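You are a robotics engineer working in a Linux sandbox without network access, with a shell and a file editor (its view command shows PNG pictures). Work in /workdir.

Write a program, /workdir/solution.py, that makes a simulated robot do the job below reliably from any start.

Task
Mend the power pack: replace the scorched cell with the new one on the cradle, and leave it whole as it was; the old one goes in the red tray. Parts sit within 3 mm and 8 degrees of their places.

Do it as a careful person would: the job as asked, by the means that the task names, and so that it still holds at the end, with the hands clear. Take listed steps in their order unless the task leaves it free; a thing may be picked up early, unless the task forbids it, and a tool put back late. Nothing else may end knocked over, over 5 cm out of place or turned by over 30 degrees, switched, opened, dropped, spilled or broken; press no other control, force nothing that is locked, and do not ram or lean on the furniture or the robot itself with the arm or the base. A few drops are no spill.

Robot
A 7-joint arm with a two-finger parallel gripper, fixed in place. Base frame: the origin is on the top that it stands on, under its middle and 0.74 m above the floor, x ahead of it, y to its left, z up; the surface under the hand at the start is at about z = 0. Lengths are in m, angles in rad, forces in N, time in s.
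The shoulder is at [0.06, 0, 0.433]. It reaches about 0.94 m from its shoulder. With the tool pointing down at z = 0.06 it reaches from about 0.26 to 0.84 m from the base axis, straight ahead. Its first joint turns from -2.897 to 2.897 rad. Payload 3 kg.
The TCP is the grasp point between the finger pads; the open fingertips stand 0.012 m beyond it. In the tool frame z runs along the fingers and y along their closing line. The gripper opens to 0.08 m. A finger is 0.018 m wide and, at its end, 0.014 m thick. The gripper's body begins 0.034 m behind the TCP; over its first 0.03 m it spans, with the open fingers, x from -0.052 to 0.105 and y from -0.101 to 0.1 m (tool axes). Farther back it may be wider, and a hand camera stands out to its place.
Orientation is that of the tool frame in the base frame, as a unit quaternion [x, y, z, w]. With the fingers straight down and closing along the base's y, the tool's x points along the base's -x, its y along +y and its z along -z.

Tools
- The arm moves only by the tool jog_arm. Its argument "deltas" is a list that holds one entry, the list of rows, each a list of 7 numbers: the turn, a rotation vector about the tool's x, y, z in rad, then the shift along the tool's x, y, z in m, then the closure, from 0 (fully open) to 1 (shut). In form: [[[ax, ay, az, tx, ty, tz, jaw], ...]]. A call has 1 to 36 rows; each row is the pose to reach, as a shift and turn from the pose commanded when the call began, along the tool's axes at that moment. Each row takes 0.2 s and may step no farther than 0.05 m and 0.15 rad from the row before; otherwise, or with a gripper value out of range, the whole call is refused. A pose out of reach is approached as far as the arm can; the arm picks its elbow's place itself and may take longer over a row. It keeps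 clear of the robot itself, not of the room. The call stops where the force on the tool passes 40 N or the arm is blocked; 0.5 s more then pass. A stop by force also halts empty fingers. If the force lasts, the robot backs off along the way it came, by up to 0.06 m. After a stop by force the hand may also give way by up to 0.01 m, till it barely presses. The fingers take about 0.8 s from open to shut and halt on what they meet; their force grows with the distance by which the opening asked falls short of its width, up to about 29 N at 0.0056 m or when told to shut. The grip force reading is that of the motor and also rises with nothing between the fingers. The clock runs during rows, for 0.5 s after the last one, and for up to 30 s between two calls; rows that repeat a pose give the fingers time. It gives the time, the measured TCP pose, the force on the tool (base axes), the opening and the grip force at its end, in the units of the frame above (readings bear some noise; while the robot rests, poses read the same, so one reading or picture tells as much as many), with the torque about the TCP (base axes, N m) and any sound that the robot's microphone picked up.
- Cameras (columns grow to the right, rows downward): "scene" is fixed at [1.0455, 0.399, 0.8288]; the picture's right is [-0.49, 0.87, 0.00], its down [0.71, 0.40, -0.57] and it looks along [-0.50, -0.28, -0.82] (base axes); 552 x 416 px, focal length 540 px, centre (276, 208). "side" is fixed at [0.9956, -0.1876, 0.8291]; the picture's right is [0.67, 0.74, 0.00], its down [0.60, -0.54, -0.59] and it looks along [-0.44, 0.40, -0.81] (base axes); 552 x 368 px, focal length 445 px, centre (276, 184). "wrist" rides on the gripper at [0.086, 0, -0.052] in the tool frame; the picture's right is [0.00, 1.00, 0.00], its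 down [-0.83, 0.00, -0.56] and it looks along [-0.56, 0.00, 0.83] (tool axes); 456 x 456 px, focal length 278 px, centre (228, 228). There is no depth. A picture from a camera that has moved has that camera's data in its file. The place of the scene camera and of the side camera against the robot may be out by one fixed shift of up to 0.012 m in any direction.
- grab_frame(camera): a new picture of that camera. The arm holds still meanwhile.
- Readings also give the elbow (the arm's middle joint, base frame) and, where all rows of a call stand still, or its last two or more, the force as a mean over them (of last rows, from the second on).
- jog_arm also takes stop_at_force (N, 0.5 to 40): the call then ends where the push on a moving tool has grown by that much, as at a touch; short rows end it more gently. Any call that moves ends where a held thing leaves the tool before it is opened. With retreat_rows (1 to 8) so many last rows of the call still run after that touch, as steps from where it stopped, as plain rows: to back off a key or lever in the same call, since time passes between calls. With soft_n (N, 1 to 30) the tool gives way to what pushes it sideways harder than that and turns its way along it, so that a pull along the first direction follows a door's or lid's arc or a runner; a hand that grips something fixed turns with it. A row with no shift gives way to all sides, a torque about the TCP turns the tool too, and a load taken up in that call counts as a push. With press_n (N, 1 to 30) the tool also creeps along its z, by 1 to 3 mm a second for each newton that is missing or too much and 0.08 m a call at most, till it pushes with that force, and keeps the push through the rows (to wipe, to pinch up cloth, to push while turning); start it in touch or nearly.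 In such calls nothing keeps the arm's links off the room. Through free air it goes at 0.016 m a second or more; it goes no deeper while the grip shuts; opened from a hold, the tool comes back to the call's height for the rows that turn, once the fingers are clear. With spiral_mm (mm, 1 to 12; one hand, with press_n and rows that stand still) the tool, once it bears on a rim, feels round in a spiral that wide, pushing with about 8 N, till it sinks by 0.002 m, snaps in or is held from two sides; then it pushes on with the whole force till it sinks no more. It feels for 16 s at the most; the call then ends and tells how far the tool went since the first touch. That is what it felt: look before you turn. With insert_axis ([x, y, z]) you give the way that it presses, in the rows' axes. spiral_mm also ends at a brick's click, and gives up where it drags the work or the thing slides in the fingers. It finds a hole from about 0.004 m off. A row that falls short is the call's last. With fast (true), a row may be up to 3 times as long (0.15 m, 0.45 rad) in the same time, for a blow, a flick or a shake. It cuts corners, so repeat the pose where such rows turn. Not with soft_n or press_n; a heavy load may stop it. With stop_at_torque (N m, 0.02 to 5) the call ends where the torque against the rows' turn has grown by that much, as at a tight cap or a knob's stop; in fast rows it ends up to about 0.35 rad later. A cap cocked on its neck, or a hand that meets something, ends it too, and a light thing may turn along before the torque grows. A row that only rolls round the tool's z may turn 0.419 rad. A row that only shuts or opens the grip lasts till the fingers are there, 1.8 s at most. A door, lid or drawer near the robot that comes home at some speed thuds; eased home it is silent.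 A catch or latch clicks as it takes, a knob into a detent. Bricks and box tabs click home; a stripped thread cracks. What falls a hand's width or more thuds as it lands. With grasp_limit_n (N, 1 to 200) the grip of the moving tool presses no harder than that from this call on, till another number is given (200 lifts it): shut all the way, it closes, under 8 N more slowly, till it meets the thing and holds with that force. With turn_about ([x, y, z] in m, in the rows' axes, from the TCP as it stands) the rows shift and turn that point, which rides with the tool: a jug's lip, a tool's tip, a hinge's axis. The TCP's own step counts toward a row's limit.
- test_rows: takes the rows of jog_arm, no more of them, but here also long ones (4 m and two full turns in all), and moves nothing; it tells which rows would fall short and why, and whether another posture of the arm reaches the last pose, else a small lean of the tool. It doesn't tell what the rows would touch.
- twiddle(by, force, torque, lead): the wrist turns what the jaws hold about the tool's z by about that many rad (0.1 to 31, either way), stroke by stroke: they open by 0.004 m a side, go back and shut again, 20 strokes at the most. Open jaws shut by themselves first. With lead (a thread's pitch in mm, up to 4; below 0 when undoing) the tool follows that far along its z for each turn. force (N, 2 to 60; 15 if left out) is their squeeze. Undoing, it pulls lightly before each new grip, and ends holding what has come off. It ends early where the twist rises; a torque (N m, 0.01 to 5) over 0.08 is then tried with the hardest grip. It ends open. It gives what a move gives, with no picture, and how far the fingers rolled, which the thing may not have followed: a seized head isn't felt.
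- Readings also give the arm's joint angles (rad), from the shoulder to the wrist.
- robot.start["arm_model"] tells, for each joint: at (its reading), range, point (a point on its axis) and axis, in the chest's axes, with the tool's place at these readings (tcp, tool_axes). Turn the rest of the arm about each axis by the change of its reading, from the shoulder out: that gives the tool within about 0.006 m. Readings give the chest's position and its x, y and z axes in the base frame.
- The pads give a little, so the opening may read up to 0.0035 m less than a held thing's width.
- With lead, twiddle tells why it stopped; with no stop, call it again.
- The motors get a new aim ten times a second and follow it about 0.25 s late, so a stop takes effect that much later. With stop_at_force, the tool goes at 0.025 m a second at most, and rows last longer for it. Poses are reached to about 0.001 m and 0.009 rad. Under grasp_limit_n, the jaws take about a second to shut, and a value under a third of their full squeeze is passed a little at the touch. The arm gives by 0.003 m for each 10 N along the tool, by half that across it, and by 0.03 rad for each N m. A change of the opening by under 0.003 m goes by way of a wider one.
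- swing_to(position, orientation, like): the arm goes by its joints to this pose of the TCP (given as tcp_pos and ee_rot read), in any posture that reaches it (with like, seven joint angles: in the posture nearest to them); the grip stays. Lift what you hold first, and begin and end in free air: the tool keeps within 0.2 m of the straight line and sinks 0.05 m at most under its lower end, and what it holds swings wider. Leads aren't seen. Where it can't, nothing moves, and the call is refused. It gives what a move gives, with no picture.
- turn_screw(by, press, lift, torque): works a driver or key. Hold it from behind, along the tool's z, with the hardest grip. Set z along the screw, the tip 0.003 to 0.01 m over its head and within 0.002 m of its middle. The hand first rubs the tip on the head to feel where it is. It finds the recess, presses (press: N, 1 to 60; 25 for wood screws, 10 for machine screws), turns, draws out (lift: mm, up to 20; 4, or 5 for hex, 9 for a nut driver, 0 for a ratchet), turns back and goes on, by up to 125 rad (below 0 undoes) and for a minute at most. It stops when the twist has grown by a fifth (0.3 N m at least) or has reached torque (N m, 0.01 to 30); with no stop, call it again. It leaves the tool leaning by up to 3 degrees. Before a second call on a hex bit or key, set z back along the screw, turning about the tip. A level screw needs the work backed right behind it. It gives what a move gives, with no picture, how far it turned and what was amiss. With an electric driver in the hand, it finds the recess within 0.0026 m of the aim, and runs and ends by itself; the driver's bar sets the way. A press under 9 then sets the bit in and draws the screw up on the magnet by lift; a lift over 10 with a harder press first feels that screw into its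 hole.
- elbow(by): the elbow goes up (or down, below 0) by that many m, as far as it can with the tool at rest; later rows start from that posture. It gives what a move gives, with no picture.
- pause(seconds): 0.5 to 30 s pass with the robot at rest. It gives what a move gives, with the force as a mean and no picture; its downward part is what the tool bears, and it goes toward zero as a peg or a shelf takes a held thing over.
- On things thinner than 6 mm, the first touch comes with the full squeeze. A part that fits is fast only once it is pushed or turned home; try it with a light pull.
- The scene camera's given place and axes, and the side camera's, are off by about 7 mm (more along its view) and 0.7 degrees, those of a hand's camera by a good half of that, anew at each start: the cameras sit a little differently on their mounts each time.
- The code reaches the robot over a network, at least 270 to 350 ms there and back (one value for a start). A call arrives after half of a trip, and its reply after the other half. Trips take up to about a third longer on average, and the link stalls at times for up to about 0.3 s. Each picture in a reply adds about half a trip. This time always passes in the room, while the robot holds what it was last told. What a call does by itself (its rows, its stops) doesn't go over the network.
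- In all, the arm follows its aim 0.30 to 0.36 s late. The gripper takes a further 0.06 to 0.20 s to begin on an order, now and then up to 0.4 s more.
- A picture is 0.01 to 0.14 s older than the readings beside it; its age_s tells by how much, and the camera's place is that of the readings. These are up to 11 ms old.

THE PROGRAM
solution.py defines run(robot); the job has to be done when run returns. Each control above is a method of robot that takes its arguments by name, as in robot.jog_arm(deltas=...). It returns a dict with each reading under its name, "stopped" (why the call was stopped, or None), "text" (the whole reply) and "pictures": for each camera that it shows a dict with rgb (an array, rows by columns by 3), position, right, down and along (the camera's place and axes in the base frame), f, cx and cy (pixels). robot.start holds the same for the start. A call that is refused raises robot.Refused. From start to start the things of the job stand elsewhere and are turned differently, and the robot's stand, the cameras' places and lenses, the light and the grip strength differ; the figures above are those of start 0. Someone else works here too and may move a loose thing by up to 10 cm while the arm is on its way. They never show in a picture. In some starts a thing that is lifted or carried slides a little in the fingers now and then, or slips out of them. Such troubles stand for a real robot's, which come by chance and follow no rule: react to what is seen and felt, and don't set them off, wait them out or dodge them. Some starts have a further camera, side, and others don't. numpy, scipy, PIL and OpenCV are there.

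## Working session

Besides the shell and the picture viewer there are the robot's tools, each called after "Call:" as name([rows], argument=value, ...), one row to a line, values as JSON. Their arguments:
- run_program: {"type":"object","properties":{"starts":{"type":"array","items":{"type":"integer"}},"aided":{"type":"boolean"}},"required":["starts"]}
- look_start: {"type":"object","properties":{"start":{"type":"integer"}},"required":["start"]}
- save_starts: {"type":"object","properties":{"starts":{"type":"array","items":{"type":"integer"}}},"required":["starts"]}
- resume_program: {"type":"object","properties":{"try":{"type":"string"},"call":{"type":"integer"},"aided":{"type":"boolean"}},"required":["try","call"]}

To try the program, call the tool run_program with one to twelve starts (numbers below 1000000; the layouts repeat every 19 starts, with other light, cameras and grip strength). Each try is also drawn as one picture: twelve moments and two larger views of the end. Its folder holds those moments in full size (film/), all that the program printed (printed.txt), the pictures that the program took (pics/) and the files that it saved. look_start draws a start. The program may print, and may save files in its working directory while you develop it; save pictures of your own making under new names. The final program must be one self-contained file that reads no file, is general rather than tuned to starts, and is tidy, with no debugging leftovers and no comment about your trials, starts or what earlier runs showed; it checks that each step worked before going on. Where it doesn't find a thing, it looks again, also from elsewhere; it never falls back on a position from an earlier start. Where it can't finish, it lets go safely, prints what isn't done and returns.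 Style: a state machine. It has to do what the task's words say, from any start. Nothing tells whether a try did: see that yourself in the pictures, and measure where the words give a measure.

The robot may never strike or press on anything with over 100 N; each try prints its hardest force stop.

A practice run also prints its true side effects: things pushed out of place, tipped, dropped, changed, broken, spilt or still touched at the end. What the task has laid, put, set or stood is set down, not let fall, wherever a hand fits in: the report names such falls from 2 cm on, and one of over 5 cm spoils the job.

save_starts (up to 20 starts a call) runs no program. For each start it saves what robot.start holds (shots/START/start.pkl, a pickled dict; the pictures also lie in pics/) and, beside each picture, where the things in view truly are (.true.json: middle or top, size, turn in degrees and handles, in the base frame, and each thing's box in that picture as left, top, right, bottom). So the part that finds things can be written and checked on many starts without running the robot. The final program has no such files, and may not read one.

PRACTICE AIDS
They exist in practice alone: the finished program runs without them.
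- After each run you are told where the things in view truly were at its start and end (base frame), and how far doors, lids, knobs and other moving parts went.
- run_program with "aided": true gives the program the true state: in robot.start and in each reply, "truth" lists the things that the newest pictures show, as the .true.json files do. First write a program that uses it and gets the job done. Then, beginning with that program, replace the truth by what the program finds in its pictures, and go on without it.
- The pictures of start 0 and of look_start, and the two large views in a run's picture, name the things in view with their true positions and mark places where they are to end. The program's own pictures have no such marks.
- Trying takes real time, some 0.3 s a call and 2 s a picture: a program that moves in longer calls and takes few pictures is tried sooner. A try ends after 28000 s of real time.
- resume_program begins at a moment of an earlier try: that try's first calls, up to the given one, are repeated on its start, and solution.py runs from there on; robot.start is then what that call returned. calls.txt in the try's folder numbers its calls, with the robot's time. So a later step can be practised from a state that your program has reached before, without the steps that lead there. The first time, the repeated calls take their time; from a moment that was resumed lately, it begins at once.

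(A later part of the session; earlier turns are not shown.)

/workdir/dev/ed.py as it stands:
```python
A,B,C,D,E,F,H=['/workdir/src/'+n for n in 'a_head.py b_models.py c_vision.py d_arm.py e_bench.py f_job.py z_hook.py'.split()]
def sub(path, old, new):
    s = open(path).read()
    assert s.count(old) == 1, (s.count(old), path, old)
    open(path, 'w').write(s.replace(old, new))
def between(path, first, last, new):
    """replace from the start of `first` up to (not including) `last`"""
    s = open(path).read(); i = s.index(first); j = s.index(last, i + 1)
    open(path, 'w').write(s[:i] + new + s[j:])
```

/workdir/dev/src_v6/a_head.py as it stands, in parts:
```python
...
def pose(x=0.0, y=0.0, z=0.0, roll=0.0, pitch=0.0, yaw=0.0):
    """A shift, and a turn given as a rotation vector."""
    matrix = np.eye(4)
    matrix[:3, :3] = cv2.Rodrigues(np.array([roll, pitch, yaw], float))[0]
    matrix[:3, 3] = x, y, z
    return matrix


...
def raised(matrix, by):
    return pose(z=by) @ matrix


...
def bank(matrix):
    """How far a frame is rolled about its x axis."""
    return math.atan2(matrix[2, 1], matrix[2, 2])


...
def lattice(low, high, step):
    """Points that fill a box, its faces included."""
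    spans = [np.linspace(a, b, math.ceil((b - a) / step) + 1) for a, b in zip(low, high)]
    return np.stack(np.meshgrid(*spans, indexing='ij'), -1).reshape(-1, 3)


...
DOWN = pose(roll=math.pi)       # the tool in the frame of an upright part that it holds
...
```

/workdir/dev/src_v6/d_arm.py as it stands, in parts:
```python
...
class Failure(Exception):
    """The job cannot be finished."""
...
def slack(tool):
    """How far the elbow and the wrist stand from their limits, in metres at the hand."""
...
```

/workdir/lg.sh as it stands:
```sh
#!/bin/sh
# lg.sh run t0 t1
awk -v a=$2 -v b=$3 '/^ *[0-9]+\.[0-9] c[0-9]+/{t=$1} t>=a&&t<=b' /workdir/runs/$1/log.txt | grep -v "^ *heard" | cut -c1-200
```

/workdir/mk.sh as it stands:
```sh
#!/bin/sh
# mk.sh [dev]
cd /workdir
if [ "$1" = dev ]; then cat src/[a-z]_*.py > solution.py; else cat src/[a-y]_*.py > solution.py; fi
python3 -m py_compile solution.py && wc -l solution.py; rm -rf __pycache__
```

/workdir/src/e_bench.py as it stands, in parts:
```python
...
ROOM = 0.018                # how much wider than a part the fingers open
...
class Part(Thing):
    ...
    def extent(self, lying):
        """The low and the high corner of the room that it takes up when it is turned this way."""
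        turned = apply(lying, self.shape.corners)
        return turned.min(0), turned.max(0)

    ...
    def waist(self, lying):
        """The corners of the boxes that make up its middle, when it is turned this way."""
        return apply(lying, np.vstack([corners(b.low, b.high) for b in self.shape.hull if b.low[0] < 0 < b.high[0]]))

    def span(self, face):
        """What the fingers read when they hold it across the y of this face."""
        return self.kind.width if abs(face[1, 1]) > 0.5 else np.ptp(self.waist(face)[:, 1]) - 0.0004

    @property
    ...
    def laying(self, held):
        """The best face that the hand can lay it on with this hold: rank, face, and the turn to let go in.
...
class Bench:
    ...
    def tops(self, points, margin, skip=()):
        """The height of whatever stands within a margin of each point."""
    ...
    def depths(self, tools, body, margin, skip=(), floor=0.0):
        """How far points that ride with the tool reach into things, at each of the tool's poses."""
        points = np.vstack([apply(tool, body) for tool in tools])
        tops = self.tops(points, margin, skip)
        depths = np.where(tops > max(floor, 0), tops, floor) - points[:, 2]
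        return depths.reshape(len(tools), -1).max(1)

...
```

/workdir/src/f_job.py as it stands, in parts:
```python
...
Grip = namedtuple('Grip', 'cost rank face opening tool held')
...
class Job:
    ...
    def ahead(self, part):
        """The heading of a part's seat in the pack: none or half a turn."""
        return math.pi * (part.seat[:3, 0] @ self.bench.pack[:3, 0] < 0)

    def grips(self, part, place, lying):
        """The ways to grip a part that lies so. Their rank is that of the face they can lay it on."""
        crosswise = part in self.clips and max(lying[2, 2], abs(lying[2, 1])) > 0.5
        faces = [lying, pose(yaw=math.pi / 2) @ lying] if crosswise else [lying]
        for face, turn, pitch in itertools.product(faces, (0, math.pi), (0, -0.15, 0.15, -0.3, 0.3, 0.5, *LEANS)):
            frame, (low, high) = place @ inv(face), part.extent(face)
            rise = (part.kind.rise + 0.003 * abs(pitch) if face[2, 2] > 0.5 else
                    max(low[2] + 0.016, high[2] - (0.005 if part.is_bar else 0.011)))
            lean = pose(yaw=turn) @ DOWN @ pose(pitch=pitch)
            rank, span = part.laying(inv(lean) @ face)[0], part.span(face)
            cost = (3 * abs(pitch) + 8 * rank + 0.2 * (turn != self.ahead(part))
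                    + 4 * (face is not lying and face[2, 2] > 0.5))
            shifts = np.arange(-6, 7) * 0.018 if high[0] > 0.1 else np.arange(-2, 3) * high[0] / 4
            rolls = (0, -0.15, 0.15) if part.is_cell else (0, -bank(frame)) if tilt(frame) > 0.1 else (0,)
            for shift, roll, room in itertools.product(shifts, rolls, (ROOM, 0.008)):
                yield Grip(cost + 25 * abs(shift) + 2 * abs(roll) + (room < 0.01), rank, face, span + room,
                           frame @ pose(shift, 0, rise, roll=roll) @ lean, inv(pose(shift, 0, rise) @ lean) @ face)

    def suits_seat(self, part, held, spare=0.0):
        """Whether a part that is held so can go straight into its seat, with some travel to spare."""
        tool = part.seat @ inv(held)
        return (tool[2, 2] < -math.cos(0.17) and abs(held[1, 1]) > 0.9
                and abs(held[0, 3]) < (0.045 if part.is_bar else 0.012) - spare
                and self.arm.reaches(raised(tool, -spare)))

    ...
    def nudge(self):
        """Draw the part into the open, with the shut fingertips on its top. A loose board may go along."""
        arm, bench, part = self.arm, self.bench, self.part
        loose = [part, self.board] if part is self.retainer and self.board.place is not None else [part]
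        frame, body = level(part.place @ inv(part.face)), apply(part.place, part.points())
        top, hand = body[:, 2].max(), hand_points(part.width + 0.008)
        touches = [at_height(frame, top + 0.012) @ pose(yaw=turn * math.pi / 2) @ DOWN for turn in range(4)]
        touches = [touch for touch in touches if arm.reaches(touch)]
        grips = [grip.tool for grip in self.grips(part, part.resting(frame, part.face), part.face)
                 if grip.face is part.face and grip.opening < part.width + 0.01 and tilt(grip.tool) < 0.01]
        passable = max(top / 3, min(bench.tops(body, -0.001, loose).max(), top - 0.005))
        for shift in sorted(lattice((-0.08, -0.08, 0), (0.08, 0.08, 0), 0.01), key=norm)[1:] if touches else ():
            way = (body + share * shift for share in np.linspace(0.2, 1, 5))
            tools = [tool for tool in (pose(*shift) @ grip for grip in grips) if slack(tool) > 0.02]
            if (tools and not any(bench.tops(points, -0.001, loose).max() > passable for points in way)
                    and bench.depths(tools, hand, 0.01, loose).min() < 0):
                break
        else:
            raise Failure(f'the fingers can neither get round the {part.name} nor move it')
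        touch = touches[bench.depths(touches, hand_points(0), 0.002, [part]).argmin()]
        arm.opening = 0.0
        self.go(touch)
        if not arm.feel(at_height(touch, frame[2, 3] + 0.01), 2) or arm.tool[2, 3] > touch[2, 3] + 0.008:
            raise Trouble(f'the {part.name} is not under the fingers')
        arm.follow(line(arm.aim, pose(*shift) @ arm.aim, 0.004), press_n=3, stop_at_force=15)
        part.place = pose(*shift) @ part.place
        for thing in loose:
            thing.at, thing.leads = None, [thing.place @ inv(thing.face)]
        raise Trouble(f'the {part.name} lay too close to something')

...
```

```bash
cd /workdir/dev; cat > p2.py <<'EOF'
from ed import *
between(F, """            frame, (low, high) = place @ inv(face), part.extent(face)
            rise = (part""", "    def suits_seat", '''            frame, (low, high) = place @ inv(face), part.extent(face)
            if part in (self.retainer, self.board):     # if it lies askew, the hand stays level and goes deeper
                frame = raised(frame @ pose(roll=-bank(frame)), -high[1] * abs(math.sin(bank(frame))))
            rise = (part.kind.rise + 0.003 * abs(pitch) if face[2, 2] > 0.5 else
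                    max(low[2] + 0.016, high[2] - (0.005 if part.is_bar else 0.011)))
            lean = pose(yaw=turn) @ DOWN @ pose(pitch=pitch)
            rank, span = part.laying(inv(lean) @ face)[0], part.span(inv(frame) @ place)
            cost = (3 * abs(pitch) + 8 * rank + 0.2 * (turn != self.ahead(part))
                    + 4 * (face is not lying and face[2, 2] > 0.5))
            shifts = np.arange(-6, 7) * 0.018 if high[0] > 0.1 else np.arange(-2, 3) * high[0] / 4
            rolls = (0, -0.15, 0.15) if part.is_cell else (0, -bank(frame)) if abs(bank(frame)) > 0.1 else (0,)
            for shift, roll, room in itertools.product(shifts, rolls, (ROOM, 0.008)):
                yield Grip(cost + 25 * abs(shift) + 2 * abs(roll) + (room < 0.01), rank, face,
                           round(span + room, 4), frame @ pose(shift, 0, rise, roll=roll) @ lean,
                           inv(pose(shift, 0, rise) @ lean) @ face)

''')
sub(E, """        return self.kind.width if abs(face[1, 1]) > 0.5 else np.ptp(self.waist(face)[:, 1]) - 0.0004
""", """        return self.kind.width if abs(face[1, 1]) > 0.99 else np.ptp(self.waist(face)[:, 1]) - 0.0004
""")
between(F, "        for shift in sorted(lattice((-0.08, -0.08, 0), (0.08, 0.08, 0), 0.01)", "        else:\n            raise Failure(f'the fingers can neither", '''        shifts = [shift for shift in sorted(lattice((-0.08, -0.08, 0), (0.08, 0.08, 0), 0.005), key=norm)
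                  if touches and norm(shift) > 0.008]
        for margin, shift in itertools.product((0.01, 0.003), shifts):
            way = (body + share * shift for share in np.linspace(0.2, 1, 5))
            tools = [tool for tool in (pose(*shift) @ grip for grip in grips) if slack(tool) > 0.02]
            if (tools and not any(bench.tops(points, -0.001, loose).max() > passable for points in way)
                    and bench.depths(tools, hand, margin, loose).min() < 0):
                break
''')
EOF
python3 p2.py; cd ..; grep -n "\.span(\|\.face = \|part.face," src/*.py | cut -c1-150
```

```text
src/e_bench.py:38:        self.face = UPRIGHT         # the way in which it lies
src/e_bench.py:73:        return self.span(self.face)
src/f_job.py:154:            rank, span = part.laying(inv(lean) @ face)[0], part.span(inv(frame) @ place)
src/f_job.py:457:        part.face, arm.opening, grip = choice.face, choice.opening, choice.tool
src/f_job.py:519:            part.place, part.face = at_height(level(part.place), self.target[2, 3]), UPRIGHT
src/f_job.py:617:        part.place, part.face, part.at = last, UPRIGHT, None
src/f_job.py:655:        part.place, part.face, part.leads, self.searches = frame @ face, face, [], 0
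```

```bash
cd /workdir; ./mk.sh dev; ls runs | grep ^046 | tr '\n' ' '
```

```text
1743 solution.py
046_start100 046_start101 046_start102 046_start103 046_start104 046_start107 046_start108 046_start113 046_start114 046_start115 046_start116 046_start118 
```

Call:
run_program(starts=[100,101,103,104,107,108,114,116], aided=true)

```text
start 100: the program ran to its end; ended at 2017 s after 813 calls; force stops 1, the hardest at 40 N; side effects: none; picture: runs/047_start100/film.png
truly, at the start (base frame, m): cell middle [0.273, -0.139, 0.013], turned 152.0 degrees; battery cover middle [0.435, 0.131, 0.032], turned -135.0 degrees; scrap top [0.644, 0.339, 0.004], turned -135.0 degrees; red tray middle [0.644, 0.339, 0.011], turned -135.0 degrees; leaflet middle [0.678, -0.105, 0.133], turned -139.0 degrees
truly, at the end (base frame, m): cell middle [0.51, 0.206, 0.024], turned -135.0 degrees; cell middle [0.46, 0.156, 0.024], turned -135.0 degrees; cell middle [0.41, 0.106, 0.024], turned -135.0 degrees; cell middle [0.36, 0.055, 0.024], turned -135.0 degrees; cell retainer middle [0.436, 0.131, 0.033], turned -135.0 degrees; protection board middle [0.436, 0.13, 0.041], turned -135.0 degrees; steel clip middle [0.322, 0.238, 0.011], turned -139.0 degrees; steel clip middle [0.36, 0.055, 0.027], turned -135.0 degrees; battery cover middle [0.294, 0.301, 0.017], turned -135.0 degrees; scorched cell middle [0.653, 0.339, 0.013], turned -148.0 degrees; scrap top [0.647, 0.337, 0.004], turned -133.0 degrees; red tray middle [0.647, 0.337, 0.011], turned -133.0 degrees; cradle middle [0.228, -0.096, 0.008], turned -96.0 degrees
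343 new cell lies (238.1 59.5 9.0 | 0 0 -1203) tilt 173
433 NOTE inject ('retainer', 'seat', -0.022)
473 retainer lies (-1.5 -43.3 17.0 | 0 0 -104) tilt 176
641 board lies (-2.2 -56.7 5.0 | 0 0 -156) tilt 177
2005 clip lies (4.3 -155.0 11.0 | 0 0 -69) tilt 0
og_arm(deltas=self.rows(part), **options))
              ~~~~~~~~~~~~~~~~~~^^^^^^^^^^^^^^^^^^^^^^^^^^^^^^^^^^^
  File "solution.py", line 1657, in call
    if _time.time() - _T0 > 2200 or _L["calls"] > 800: raise RuntimeError('dev limit')
                                                       ^^^^^^^^^^^^^^^^^^^^^^^^^^^^^^^
RuntimeError: dev limit

END t 2016.5 calls 801 pics 253 setbacks 17 1x scorched cell is not in fingers; 3x part left fingers; 1x retainer lay too close to something; 2x fingers met something over retainer; 3x retainer had fallen over; 2x retainer needs a better grip; 1x board lay too close to something; 1x board needs a better grip; 2x board had fallen over; 1x fingers did not close on clip

start 101: the program ran to its end; ended at 1836 s after 780 calls; force stops 1, the hardest at 40 N; side effects: none; picture: runs/047_start101/film.png
truly, at the start (base frame, m): cell middle [0.256, 0.27, 0.009], turned -60.0 degrees; battery cover middle [0.506, 0.201, 0.032], turned -135.0 degrees; scrap top [0.714, 0.41, 0.004], turned -135.0 degrees; red tray middle [0.714, 0.41, 0.011], turned -135.0 degrees; leaflet middle [0.683, -0.006, 0.133], turned -115.0 degrees; cradle middle [0.297, 0.014, 0.008], turned -135.0 degrees
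truly, at the end (base frame, m): cell middle [0.531, 0.226, 0.024], turned -135.0 degrees; battery cover middle [0.506, 0.201, 0.032], turned -135.0 degrees; scorched cell middle [0.711, 0.401, 0.013], turned -148.0 degrees; scrap top [0.714, 0.41, 0.004], turned -135.0 degrees; cradle middle [0.297, 0.014, 0.008], turned -135.0 degrees; leaflet middle [0.683, -0.006, 0.133], turned -115.0 degrees; red tray middle [0.714, 0.41, 0.011], turned -135.0 degrees
114 cover lies (-48.0 -111.7 17.0 | 0 0 -17) tilt 0
224 NOTE inject ('retainer', 'aside', -0.022)
264 retainer lies (-0.7 -64.3 13.0 | 0 0 18) tilt 180
465 board lies (1.4 -72.1 5.0 | 0 0 -296) tilt 180
1476 clip lies (49.6 -141.3 11.0 | 0 0 1) tilt 0
1535 clip lies (55.2 -96.1 11.0 | 0 0 -628) tilt 180
1835 The pack is mended.
END t 1835.2 calls 775 pics 222 setbacks 21 2x part left fingers; 1x retainer lay too close to something; 2x retainer had fallen over; 1x retainer needs a better grip; 8x board needs a better grip; 3x board had fallen over; 1x arm was stopped in its swing; 1x arm did not get through; 2x clip needs a better grip

start 103: the program ran to its end; ended at 1914 s after 772 calls; force stops 0; side effects: bp retainer is still touched; picture: runs/047_start103/film.png
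truly, at the start (base frame, m): cell middle [0.123, 0.344, 0.009], turned -39.0 degrees; battery cover middle [0.329, 0.378, 0.032], turned -135.0 degrees; scrap top [0.538, 0.587, 0.004], turned -135.0 degrees; leaflet middle [0.568, 0.164, 0.133], turned -124.0 degrees; tape measure middle [0.325, -0.155, 0.033], turned -160.0 degrees
truly, at the end (base frame, m): cell middle [0.354, 0.404, 0.024], turned -135.0 degrees; cell retainer middle [0.393, 0.625, 0.011], turned -135.0 degrees; protection board middle [0.26, 0.483, 0.005], turned -179.0 degrees; steel clip middle [0.266, 0.513, 0.011], turned -135.0 degrees; battery cover middle [0.189, 0.549, 0.017], turned -135.0 degrees; scorched cell middle [0.547, 0.591, 0.013], turned -129.0 degrees; scrap top [0.538, 0.587, 0.004], turned -135.0 degrees; red tray middle [0.538, 0.587, 0.011], turned -135.0 degrees
159 NOTE inject ('retainer', 'aside', -0.028)
199 retainer lies (-22.6 -84.8 8.0 | 0 0 -16) tilt 171
265 board lies (-27.5 -123.7 8.0 | 0 0 -766) tilt 169
og_arm(deltas=self.rows(part), **options))
              ~~~~~~~~~~~~~~~~~~^^^^^^^^^^^^^^^^^^^^^^^^^^^^^^^^^^^
  File "solution.py", line 1657, in call
    if _time.time() - _T0 > 2200 or _L["calls"] > 800: raise RuntimeError('dev limit')
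                                                       ^^^^^^^^^^^^^^^^^^^^^^^^^^^^^^^
RuntimeError: dev limit

END t 1913.8 calls 771 pics 245 setbacks 3 2x part left fingers; 1x retainer is not in fingers

start 104: the program ran to its end; ended at 1062 s after 455 calls; force stops 0; side effects: none; picture: runs/047_start104/film.png
truly, at the start (base frame, m): cell middle [0.293, 0.204, 0.009], turned 127.0 degrees; battery cover middle [0.47, 0.166, 0.032], turned -135.0 degrees; scrap top [0.679, 0.375, 0.004], turned -135.0 degrees; leaflet middle [0.633, 0.026, 0.133], turned -145.0 degrees; cradle middle [0.262, -0.021, 0.008], turned -135.0 degrees; tape measure middle [0.467, -0.368, 0.033], turned -160.0 degrees
truly, at the end (base frame, m): cell middle [0.495, 0.192, 0.024], turned -135.0 degrees; battery cover middle [0.47, 0.166, 0.032], turned -135.0 degrees; scorched cell middle [0.687, 0.373, 0.013], turned -149.0 degrees; scrap top [0.679, 0.375, 0.004], turned -135.0 degrees; leaflet middle [0.633, 0.026, 0.133], turned -145.0 degrees; cradle middle [0.262, -0.021, 0.008], turned -135.0 degrees; red tray middle [0.679, 0.375, 0.011], turned -135.0 degrees
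280 NOTE inject ('retainer', 'seat', -0.034)
320 retainer lies (-42.9 -77.2 6.0 | 0 0 19) tilt 180
386 board lies (-43.6 -116.1 5.0 | 0 0 36) tilt 180
1062 The pack is mended.
END t 1061.8 calls 453 pics 129 setbacks 13 1x part left fingers; 1x retainer needs a better grip; 7x retainer had fallen over; 1x board needs a better grip; 2x board had fallen over; 1x cover did not go in

start 107: the program ran to its end; ended at 1371 s after 528 calls; force stops 1, the hardest at 40 N; side effects: none; picture: runs/047_start107/film.png
truly, at the start (base frame, m): cell middle [0.461, 0.341, 0.009], turned -66.0 degrees; battery cover middle [0.47, 0.166, 0.032], turned -135.0 degrees; scrap top [0.679, 0.375, 0.004], turned -135.0 degrees; leaflet middle [0.628, -0.046, 0.133], turned -136.0 degrees; tape measure middle [0.467, -0.368, 0.033], turned -160.0 degrees; cradle middle [0.262, -0.021, 0.008], turned -135.0 degrees
truly, at the end (base frame, m): cell middle [0.496, 0.191, 0.024], turned -135.0 degrees; cell retainer middle [0.471, 0.166, 0.033], turned -135.0 degrees; steel clip middle [0.4, 0.294, 0.011], turned -136.0 degrees; steel clip middle [0.337, 0.23, 0.011], turned -135.0 degrees; battery cover middle [0.323, 0.343, 0.017], turned -135.0 degrees; scorched cell middle [0.684, 0.378, 0.013], turned -149.0 degrees; scrap top [0.679, 0.375, 0.004], turned -135.0 degrees; red tray middle [0.679, 0.375, 0.011], turned -135.0 degrees; clipboard middle [1.001, 0.286, 0.009], turned -132.0 degrees; leaflet middle [0.628, -0.046, 0.133], turned -136.0 degrees
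210 retainer lies (-0.7 1.1 33.0 | 0 0 1) tilt 0
238 NOTE inject ('retainer', 'aside', -0.04)
278 retainer lies (56.6 -58.9 6.0 | 0 0 1) tilt 0
1364 Stopping: the board is nowhere to be seen.
Not done
END t 1370.5 calls 527 pics 187 setbacks 4 1x retainer is not in fingers; 1x part left fingers; 1x fingers did not close on board; 1x retainer lay too close to something

start 108: the program ran to its end; ended at 615 s after 278 calls; force stops 0; side effects: none; picture: runs/047_start108/film.png
truly, at the start (base frame, m): cell middle [0.139, 0.496, 0.009], turned -12.0 degrees; battery cover middle [0.329, 0.378, 0.032], turned -135.0 degrees; scrap top [0.537, 0.587, 0.004], turned -135.0 degrees
truly, at the end (base frame, m): cell middle [0.354, 0.403, 0.024], turned -135.0 degrees; battery cover middle [0.329, 0.378, 0.032], turned -135.0 degrees; scorched cell middle [0.539, 0.59, 0.013], turned -129.0 degrees; scrap top [0.537, 0.587, 0.004], turned -135.0 degrees; leaflet middle [0.465, 0.193, 0.133], turned -152.0 degrees; cradle middle [0.12, 0.191, 0.008], turned -135.0 degrees; red tray middle [0.537, 0.587, 0.011], turned -135.0 degrees
313 NOTE inject ('retainer', 'seat', -0.046)
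355 retainer lies (-33.9 -52.9 6.0 | 0 0 1) tilt 0
614 The pack is mended.
END t 614.5 calls 277 pics 68 setbacks 3 1x part left fingers; 1x retainer lay too close to something; 1x retainer needs a better grip

start 114: the program ran to its end; ended at 1057 s after 448 calls; force stops 0; side effects: none; picture: runs/047_start114/film.png
truly, at the start (base frame, m): cell middle [0.318, -0.06, 0.009], turned 108.0 degrees; battery cover middle [0.5, 0.135, 0.032], turned 180.0 degrees; scrap top [0.795, 0.135, 0.004], turned 180.0 degrees; leaflet middle [0.583, -0.181, 0.133], turned 174.0 degrees
truly, at the end (base frame, m): cell middle [0.535, 0.136, 0.024], turned 180.0 degrees; battery cover middle [0.5, 0.135, 0.032], turned 180.0 degrees; scorched cell middle [0.803, 0.137, 0.013], turned -170.0 degrees; scrap top [0.795, 0.135, 0.004], turned -180.0 degrees; cradle middle [0.22, 0.15, 0.008], turned 180.0 degrees; leaflet middle [0.583, -0.181, 0.133], turned 174.0 degrees; red tray middle [0.795, 0.135, 0.011], turned -180.0 degrees
358 NOTE inject ('retainer', 'seat', -0.028)
399 retainer lies (-2.7 -82.9 12.0 | 0 0 88) tilt 170
596 board lies (-1.6 -96.9 5.0 | 0 0 367) tilt 180
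1057 The pack is mended.
END t 1057.2 calls 445 pics 129 setbacks 8 1x new cell needs a better grip; 1x part left fingers; 4x retainer had fallen over; 2x board had fallen over

start 116: the program ran to its end; ended at 2028 s after 812 calls; force stops 0; side effects: none; picture: runs/047_start116/film.png
truly, at the start (base frame, m): cell middle [0.235, 0.039, 0.009], turned 73.0 degrees; battery cover middle [0.435, 0.131, 0.032], turned -135.0 degrees; scrap top [0.643, 0.339, 0.004], turned -135.0 degrees; leaflet middle [0.686, -0.019, 0.133], turned -125.0 degrees; cradle middle [0.226, -0.057, 0.008], turned -135.0 degrees
truly, at the end (base frame, m): 
305 new cell lies (167.6 -87.0 9.0 | -0 -0 -2497) tilt 78
420 NOTE inject ('retainer', 'seat', -0.034)
460 retainer lies (-2.8 -74.9 11.0 | 0 0 -141) tilt 152
588 board lies (-5.6 -87.6 5.0 | 0 0 -141) tilt 180
rame(camera='wrist')['pictures']['wrist'], relearn)
                     ~~~~~~~~~~~~~~~~~~~~~^^^^^^^^^^^^^^^^
  File "solution.py", line 1657, in call
    if _time.time() - _T0 > 2200 or _L["calls"] > 800: raise RuntimeError('dev limit')
                                                       ^^^^^^^^^^^^^^^^^^^^^^^^^^^^^^^
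RuntimeError: dev limit

END t 2028.2 calls 801 pics 241 setbacks 7 2x new cell needs a better grip; 2x part left fingers; 3x fingers met something over retainer
```

```bash
cd /workdir; for s in 103 116; do echo "== $s"; grep -E "^ *[0-9]+\.[0-9] c[0-9]+|Setback" runs/047_start$s/log.txt | awk '$1>900 && $1<1080' | cut -c1-80 | tr '\n' ';' | tr -s ' '; echo; done; echo; ./lg.sh 047_start103 1000 1060 | cut -c1-170
```

```text
== 103
 910.0 c364 locate retainer seat; 920.0 c366 grasp retainer seat; 928.6 c369 lift retainer aside; 930.0 c371 carry retainer aside; 936.2 c372 set_down retainer aside; 943.7 c377 identify retainer seat; 956.5 c383 locate retainer seat; 966.7 c385 grasp retainer seat; 976.3 c389 lift retainer aside; 977.7 c391 carry retainer aside; 984.1 c392 set_down retainer aside; 991.3 c397 identify retainer seat;1004.2 c403 locate retainer seat;1014.3 c405 grasp retainer seat;1022.7 c408 lift retainer aside;1024.1 c410 carry retainer aside;1030.8 c411 set_down retainer aside;1038.5 c416 identify retainer seat;1051.2 c422 locate retainer seat;1062.1 c424 grasp retainer seat;1070.7 c427 lift retainer aside;1072.1 c429 carry retainer aside;1078.5 c430 set_down retainer aside;
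== 116
 909.8 c363 grasp retainer seat; 919.8 c367 lift retainer aside; 921.3 c369 carry retainer aside; 927.3 c370 set_down retainer aside; 935.3 c375 identify retainer seat; 947.7 c381 locate retainer seat; 966.2 c385 grasp retainer seat; 975.1 c388 lift retainer aside; 976.6 c390 carry retainer aside; 982.9 c391 set_down retainer aside; 990.7 c396 identify retainer seat;1007.0 c403 locate retainer seat;1019.0 c405 grasp retainer seat;1028.0 c408 lift retainer aside;1029.5 c410 carry retainer aside;1035.6 c411 set_down retainer aside;1043.2 c416 identify retainer seat;1055.7 c422 locate retainer seat;1067.5 c424 grasp retainer seat;1077.3 c428 lift retainer aside;1078.9 c430 carry retainer aside;

1004.2 c403 locate retainer seat
      fit#130 0.76 moved[1.0 0.2 0.1 0.0 -0.6 1.3] (-220.6 -129.3 14.5 | 2686 -2 -4) 
1014.3 c405 grasp retainer seat
      held -0.6 -0.0 -3.0 3125.9 -0.2 0.6 w 0.0234
1022.7 c408 lift retainer aside
      fit#131 0.83 moved[-0.0 -0.1 5.7 -0.0 -3.4 2.9] (-221.0 -130.0 22.6 | 3127 -1 -8) true-est[-0.6 0.3 -2.8 yaw 0.1 tilt 180]
1024.1 c410 carry retainer aside
1030.8 c411 set_down retainer aside
      fit#132 0.82 moved[0.0 -0.0 0.1 -0.0 -0.3 0.0] (-219.5 -129.9 28.1 | 3132 -1 2) true-est[-0.6 0.2 -2.2 yaw 0.1 tilt 180]
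      touch 3 at -0.2 0.3 12.5 from goal
1038.5 c416 identify retainer seat
      fit#135 0.67 moved[-7.7 0.1 5.9 5.4 2.2 -2.2] (-228.0 -129.6 10.4 | 5 2 -1) true-est[6.5 -0.1 -4.6 yaw 0.1 tilt 180]
      fit#135 0.76 moved[14.5 1.6 3.4 -90.7 0.8 -3.4] (-205.8 -130.0 13.8 | 433 2 -2) true-est[-15.7 0.3 -7.9 yaw 0.2 tilt 180]
      fit#135 0.67 moved[-4.0 1.3 -0.5 -121.8 -1.2 -1.6] (-224.3 -128.7 13.8 | 925 0 -1) true-est[2.7 -1.1 -7.9 yaw 0.1 tilt 180]
      fit#135 0.66 moved[16.2 -3.3 -3.1 -149.5 -2.2 0.6] (-204.1 -126.6 9.0 | 1421 -1 -0) true-est[-17.4 -3.1 -3.1 yaw 0.1 tilt 180]
      fit#135 0.77 moved[11.5 5.9 -5.0 132.5 -2.5 -0.2] (-208.8 -128.3 22.2 | 2227 0 -2) true-est[-12.7 -1.4 -16.3 yaw 0.1 tilt 180]
      fit#135 0.93 moved[-0.9 0.3 -1.1 81.2 -3.5 0.1] (-221.2 -129.4 14.1 | 2699 1 -4) true-est[-0.4 -0.3 -8.2 yaw 0.1 tilt 180]
      fit#135 0.78 moved[-2.5 -0.1 -2.5 4.9 -1.7 2.2] (-222.8 -129.6 10.5 | -3137 1 3) true-est[1.3 -0.1 -4.6 yaw 0.1 tilt 180]
      fit#135 0.86 moved[6.1 -0.1 -0.8 -90.0 -0.9 3.6] (-214.1 -130.0 13.8 | -2708 2 3) true-est[-7.4 0.3 -8.0 yaw 0.2 tilt 180]
      fit#135 0.72 moved[11.6 0.3 1.3 -122.7 1.6 0.9] (-208.7 -128.7 13.7 | -2217 0 -0) true-est[-12.9 -1.1 -7.8 yaw 0.1 tilt 180]
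      fit#135 0.79 moved[-7.2 -7.2 -0.8 -97.2 3.2 0.0] (-227.5 -130.5 19.5 | -1668 1 -1) true-est[6.0 0.8 -13.6 yaw 0.2 tilt 180]
      fit#135 0.71 moved[-16.0 -6.4 8.3 -162.1 3.7 0.5] (-236.2 -125.7 22.6 | -1209 3 -0) true-est[14.7 -4.0 -16.7 yaw 0.2 tilt 180]
      fit#135 0.83 moved[-0.9 -1.8 3.7 82.6 3.5 -0.1] (-221.2 -129.4 14.1 | -441 3 0) true-est[-0.4 -0.3 -8.2 yaw 0.1 tilt 180]
      fit#135 0.78 moved[3.8 0.0 0.0 -3.1 -0.2 -0.2] (-317.4 -129.4 14.4 | 2696 1 -5) true-est[95.8 -0.3 -8.5 yaw 0.1 tilt 180]
      fit#135 0.82 moved[6.5 0.0 0.0 -0.6 -0.9 -0.4] (-289.6 -129.4 14.3 | 2699 1 -6) true-est[68.1 -0.3 -8.4 yaw 0.1 tilt 180]
      fit#135 0.85 moved[2.5 0.0 0.0 -1.5 0.3 0.1] (-268.7 -129.4 14.3 | 2698 0 -4) true-est[47.2 -0.3 -8.4 yaw 0.1 tilt 180]
      fit#135 0.90 moved[12.0 -0.0 0.0 -0.6 -0.4 -0.3] (-234.1 -129.4 14.1 | 2699 1 -5) true-est[12.6 -0.3 -8.3 yaw 0.1 tilt 180]
      fit#135 0.93 moved[-0.0 0.0 -0.0 -2.2 0.1 0.1] (-221.2 -129.4 14.1 | 2697 0 -4) true-est[-0.4 -0.3 -8.3 yaw 0.1 tilt 180]
      fit#135 0.90 moved[-8.0 -0.0 -0.0 -1.2 -0.4 -0.2] (-204.1 -129.4 14.1 | 2698 1 -5) true-est[-17.4 -0.3 -8.2 yaw 0.1 tilt 180]
      fit#135 0.80 moved[-7.1 0.0 -0.0 -2.4 0.5 0.6] (-178.3 -129.4 14.0 | 2697 -0 -3) true-est[-43.2 -0.3 -8.1 yaw 0.1 tilt 180]
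      fit#135 0.75 moved[-2.5 0.1 -0.1 -3.7 1.5 1.4] (-148.7 -129.5 14.0 | 2696 -1 -2) true-est[-72.8 -0.3 -8.1 yaw 0.1 tilt 180]
      fit#135 0.71 moved[-1.6 0.1 -0.1 -3.7 1.6 2.0] (-122.8 -129.5 14.0 | 2695 -2 -1) true-est[-98.7 -0.4 -8.1 yaw 0.2 tilt 180]
1051.2 c422 locate retainer seat
      fit#136 0.80 moved[0.5 0.1 0.0 0.0 -0.4 0.7] (-220.7 -129.5 14.1 | 2697 -1 -4) true-est[-0.8 -0.2 -8.3 yaw 0.2 tilt 180]
```

```bash
cd /workdir; grep -E "^ *[0-9]+\.[0-9] c[0-9]+|Setback|NOTE" runs/047_start107/log.txt | awk 'NR>38' | cut -c1-110 | tr '\n' ';' | tr -s ' ' | cut -c1-3000; echo;  grep -E "^ *[0-9]+\.[0-9] c[0-9]+|Setback|NOTE" runs/047_start101/log.txt | grep -B3 -A3 -E "swing|get through" | cut -c1-110; grep -E "STOP" runs/047_start10[017]/log.txt | grep -v "left the tool" | cut -c1-200
```

```text
Setback: the fingers did not close on the board.; 329.4 c131 recover board aside; 333.6 c133 identify board aside; 346.0 c139 search board aside; 369.8 c146 identify board aside; 387.3 c153 identify board aside; 413.3 c160 identify board aside; 433.6 c166 identify board aside; 464.2 c180 identify board aside; 485.4 c187 identify board aside; 509.0 c194 search board aside; 509.0 c194 locate retainer aside; 509.0 c194 nudge retainer aside;Setback: the retainer lay too close to something.; 522.9 c197 recover retainer aside; 524.3 c198 identify retainer aside; 536.3 c204 identify board aside; 561.2 c211 search board aside; 583.1 c218 identify board aside; 600.1 c225 identify board aside; 622.5 c232 identify board aside; 641.9 c239 identify board aside; 661.6 c246 identify board aside; 678.8 c252 identify board aside; 700.0 c259 search board aside; 700.0 c259 locate retainer aside; 711.0 c261 grasp retainer aside; 735.7 c274 lift retainer aside; 737.3 c276 carry retainer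 aside; 746.3 c278 set_down retainer aside; 753.8 c283 inspect_cells scorched cell tray; 761.4 c287 locate scorched cell tray; 765.4 c289 grasp scorched cell tray; 773.4 c292 lift scorched cell tray; 774.9 c294 carry scorched cell tray; 780.4 c295 set_down scorched cell tray; 787.8 c300 identify scorched cell tray; 800.3 c306 read_polarity new cell seat; 805.8 c308 identify new cell seat; 818.8 c314 locate new cell seat; 827.4 c317 grasp new cell seat; 835.4 c320 lift new cell seat; 837.0 c322 carry new cell seat; 841.6 c323 insert new cell seat; 853.2 c332 verify new cell seat; 855.5 c334 locate retainer seat; 860.4 c336 grasp retainer seat; 870.1 c340 lift retainer seat; 871.8 c342 carry retainer seat; 878.9 c344 insert retainer seat; 890.6 c353 verify retainer seat; 893.3 c355 identify board seat; 905.8 c361 search board seat; 926.4 c368 identify board seat; 943.1 c375 identify board seat; 962.6 c382 identify board seat; 983.3 c389 identify board seat;1002.4 c396 identify board seat;1021.6 c403 search board seat;1042.0 c410 identify board seat;1059.8 c417 identify board seat;1076.7 c423 identify board seat;1097.6 c430 identify board seat;1116.3 c437 identify board seat;1134.7 c443 search board seat;1154.0 c450 identify board seat;1171.1 c457 identify board seat;1191.8 c464 identify board seat;1212.6 c471 identify board seat;1229.8 c477 identify board seat;1250.4 c484 search board seat;1267.7 c490 identify board seat;1284.8 c497 identify board seat;1305.2 c504 identify board seat;1325.2 c511 identify board seat;1344.6 c518 identify board seat;1364.3 c525 search board seat;1364.3 c525 give_up board seat;

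1415.5 c581 grasp clip seat
1424.8 c585 lift clip seat
1427.7 c588 carry clip seat
Setback: the arm was stopped in its swing.
1431.4 c590 recover clip seat
1432.8 c591 search clip seat
1459.1 c605 identify clip seat
--
1488.8 c614 grasp clip seat
1496.8 c617 lift clip seat
1499.9 c620 carry clip seat
Setback: the arm did not get through.
1504.5 c621 recover clip seat
1506.2 c622 search clip seat
1518.1 c628 identify clip seat
runs/047_start100/log.txt:      STOP call 425 t 1078.0: stopped in row 3: the force on the tool passed its limit at 40 N (the readings are from after the st w 0.0441
runs/047_start101/log.txt:      STOP call 621 t 1504.5: stopped in row 12: the force on the tool passed its limit at 40 N (the readings are from after the s w 0.0
runs/047_start107/log.txt:      STOP call 196 t 520.9: stopped in row 2: the force on the tool passed its limit at 40 N (the readings are from after the st w 0.0
```

```bash
cd /workdir/dev; cat m1.py | head -30; python3 m1.py 047_start103:133,134,135 047_start107:29,30,33; cd ..; ./lg.sh 047_start107 278 335 | cut -c1-170 | grep -v "fit#.* 0\.6"; ./lg.sh 047_start101 1424 1433; ./lg.sh 047_start101 1488 1506
```

```text
from core import *
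import sys
ims=[]
for a in sys.argv[1:]:
    run,ns=a.split(':')
    L=load_run(run,900)
    for n in ns.split(','):
        e=[e for e in L['log'] if e['n']==int(n)][0]
        im=cv2.imread(e['file']); im=(255*(im/255.)**0.7).astype('u1')
        cv2.putText(im,f"{run[4:]} #{n} {e['state']} {e['part']}",(5,15),0,0.5,(0,255,255),1); ims.append(im)
sheet(ims,3)
 278.3 c118 identify board aside
      q jog_arm [1.09, 0.44, -0.51, 2.59, 1.28, 0.54, 0.31] elbow [0.19, 0.16, 0.69]
      fit#37 0.81 moved[2.5 -1.1 1.6 55.3 22.0 -3.9] (57.7 -61.0 15.6 | 55 22 -6) true-est[-0.9 -0.1 -1.6 yaw 0.4 tilt 4]
      fit#37 0.81 moved[2.7 -1.8 -0.9 -460.7 20.3 -9.9] (57.9 -61.0 15.6 | 63 22 -6) true-est[-1.1 -0.1 -1.6 yaw 0.4 tilt 4]
      fit#37 0.86 moved[-4.6 0.5 6.8 59.6 -7.9 5.5] (50.6 -60.3 7.2 | -3082 11 12) true-est[6.2 -0.7 6.8 yaw 0.5 tilt 4]
      fit#37 0.86 moved[0.9 5.5 8.6 -455.5 -6.8 7.5] (56.1 -60.3 7.1 | -3073 11 13) true-est[0.7 -0.7 6.9 yaw 0.5 tilt 4]
      fit#37 0.82 moved[2.7 -0.1 -2.0 566.6 21.9 1.7] (57.9 -60.9 15.6 | 43 21 -6) true-est[-1.1 -0.1 -1.6 yaw 0.4 tilt 4]
      fit#37 0.82 moved[0.0 -0.0 -0.0 7.6 0.5 0.1] (57.9 -60.9 15.6 | 51 22 -6) true-est[-1.1 -0.1 -1.6 yaw 0.4 tilt 4]
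 306.0 c125 locate board aside
      q jog_arm [1.05, 0.52, -0.33, 2.56, 1.14, 0.18, -1.15] elbow [0.2, 0.18, 0.67]
      fit#38 0.81 moved[0.6 -0.1 0.0 0.0 -0.0 -0.9] (58.5 -61.0 15.6 | 43 21 -7) true-est[-1.7 -0.1 -1.6 yaw 0.4 tilt 4]
 319.8 c127 grasp board aside
      q jog_arm [0.89, 0.69, -0.16, 2.42, 1.4, 0.1, -1.4] elbow [0.24, 0.2, 0.62]
      q jog_arm [0.86, 0.74, -0.12, 2.38, 1.47, 0.08, -1.48] elbow [0.25, 0.2, 0.61]
      q jog_arm [0.86, 0.74, -0.12, 2.38, 1.48, 0.08, -1.48] elbow [0.25, 0.2, 0.61]
      q jog_arm [0.86, 0.74, -0.12, 2.38, 1.48, 0.09, -1.48] elbow [0.24, 0.2, 0.61]
Setback: the fingers did not close on the board.
 329.4 c131 recover board aside
      q jog_arm [0.86, 0.74, -0.11, 2.39, 1.48, 0.09, -1.48] elbow [0.24, 0.2, 0.61]
      q jog_arm [0.93, 0.61, -0.21, 2.49, 1.29, 0.12, -1.3] elbow [0.22, 0.19, 0.64]
 333.6 c133 identify board aside
      q jog_arm [1.34, 0.52, -0.74, 2.59, 1.39, 0.65, 0.26] elbow [0.16, 0.19, 0.68]
1424.8 c585 lift clip seat
      q jog_arm [1.73, 1.0, -0.73, 2.35, 1.66, 0.6, -1.19] elbow [0.07, 0.3, 0.55]
      q jog_arm [1.77, 0.96, -0.76, 2.38, 1.63, 0.61, -1.17] elbow [0.06, 0.3, 0.56]
      fit#182 0.54 moved[0.2 -0.0 1.6 0.2 -2.1 -0.1] (50.8 -140.4 33.1 | -4 -2 4) true-est[-0.3 -0.6 -1.1 yaw -0.2 tilt 0]
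1427.7 c588 carry clip seat
      q jog_arm [1.92, 0.75, -0.97, 2.52, 1.37, 0.61, -1.01] elbow [0.04, 0.26, 0.63]
      q swing_to [1.92, 0.75, -0.97, 2.52, 1.37, 0.61, -1.01] elbow [0.04, 0.26, 0.63]
      STOP call 590 t 1431.4: the held thing left the tool; the commanded pose is now the measured one w 0.0
Setback: the arm was stopped in its swing.
1431.4 c590 recover clip seat
      q jog_arm [2.04, 0.66, -1.13, 2.57, 1.22, 0.63, -0.92] elbow [0.03, 0.23, 0.66]
1432.8 c591 search clip seat
      last (49.9 -141.1 113.7 | -4 -0 4)
      q jog_arm [2.08, 0.71, -1.18, 2.58, 0.79, 0.71, -1.31] elbow [0.01, 0.24, 0.65]
      q jog_arm [2.09, 0.75, -1.24, 2.53, 1.04, 1.02, -0.44] elbow [0.01, 0.24, 0.64]
      q swing_to [2.0, 0.54, -1.25, 2.47, 0.85, 0.82, -0.35] elbow [0.06, 0.2, 0.69]
      q swing_to [1.78, 0.32, -1.1, 2.35, 0.57, 0.83, -0.3] elbow [0.1, 0.15, 0.72]
      q swing_to [1.56, 0.1, -0.87, 2.3, 0.35, 0.9, -0.27] elbow [0.12, 0.09, 0.74]
      q swing_to [1.29, -0.07, -0.58, 2.31, 0.18, 0.96, -0.22] elbow [0.12, 0.03, 0.75]
      q swing_to [1.13, -0.14, -0.42, 2.38, 0.12, 0.94, -0.17] elbow [0.1, 0.02, 0.75]
      q swing_to [0.99, -0.18, -0.27, 2.43, 0.08, 0.92, -0.12] elbow [0.09, 0.01, 0.76]
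      q swing_to [0.89, -0.22, -0.16, 2.47, 0.03, 0.91, -0.05] elbow [0.08, 0.0, 0.76]
      q swing_to [0.73, -0.25, 0.0, 2.5, 0.0, 0.89, 0.0] elbow [0.06, 0.0, 0.76]
      leads (49.9 -138.1 0.0 | 0 0 4) (166.5 -32.6 0.0 | 0 0 1836) (158.6 -338.7 0.0 | 0 0 1575) (-67.1 -138.5 0.0 | 0 0 2884) (106.5 -28.0 26.5 | 0 0 0) (106.5 -0.0 26.5 | 0 0 0) (-64.8 44.5 0.0 | 0 
1488.8 c614 grasp clip seat
      held 0.9 -0.0 -8.3 -0.0 -0.0 -0.0 w 0.0287
1496.8 c617 lift clip seat
      fit#190 0.52 moved[-0.1 0.1 -10.5 1.1 -80.5 0.3] (50.8 -140.3 20.1 | 0 -81 2) true-est[0.5 0.1 -1.2 yaw -0.1 tilt 4]
1499.9 c620 carry clip seat
      STOP call 621 t 1504.5: stopped in row 12: the force on the tool passed its limit at 40 N (the readings are from after the s w 0.0
Setback: the arm did not get through.
1504.5 c621 recover clip seat
```

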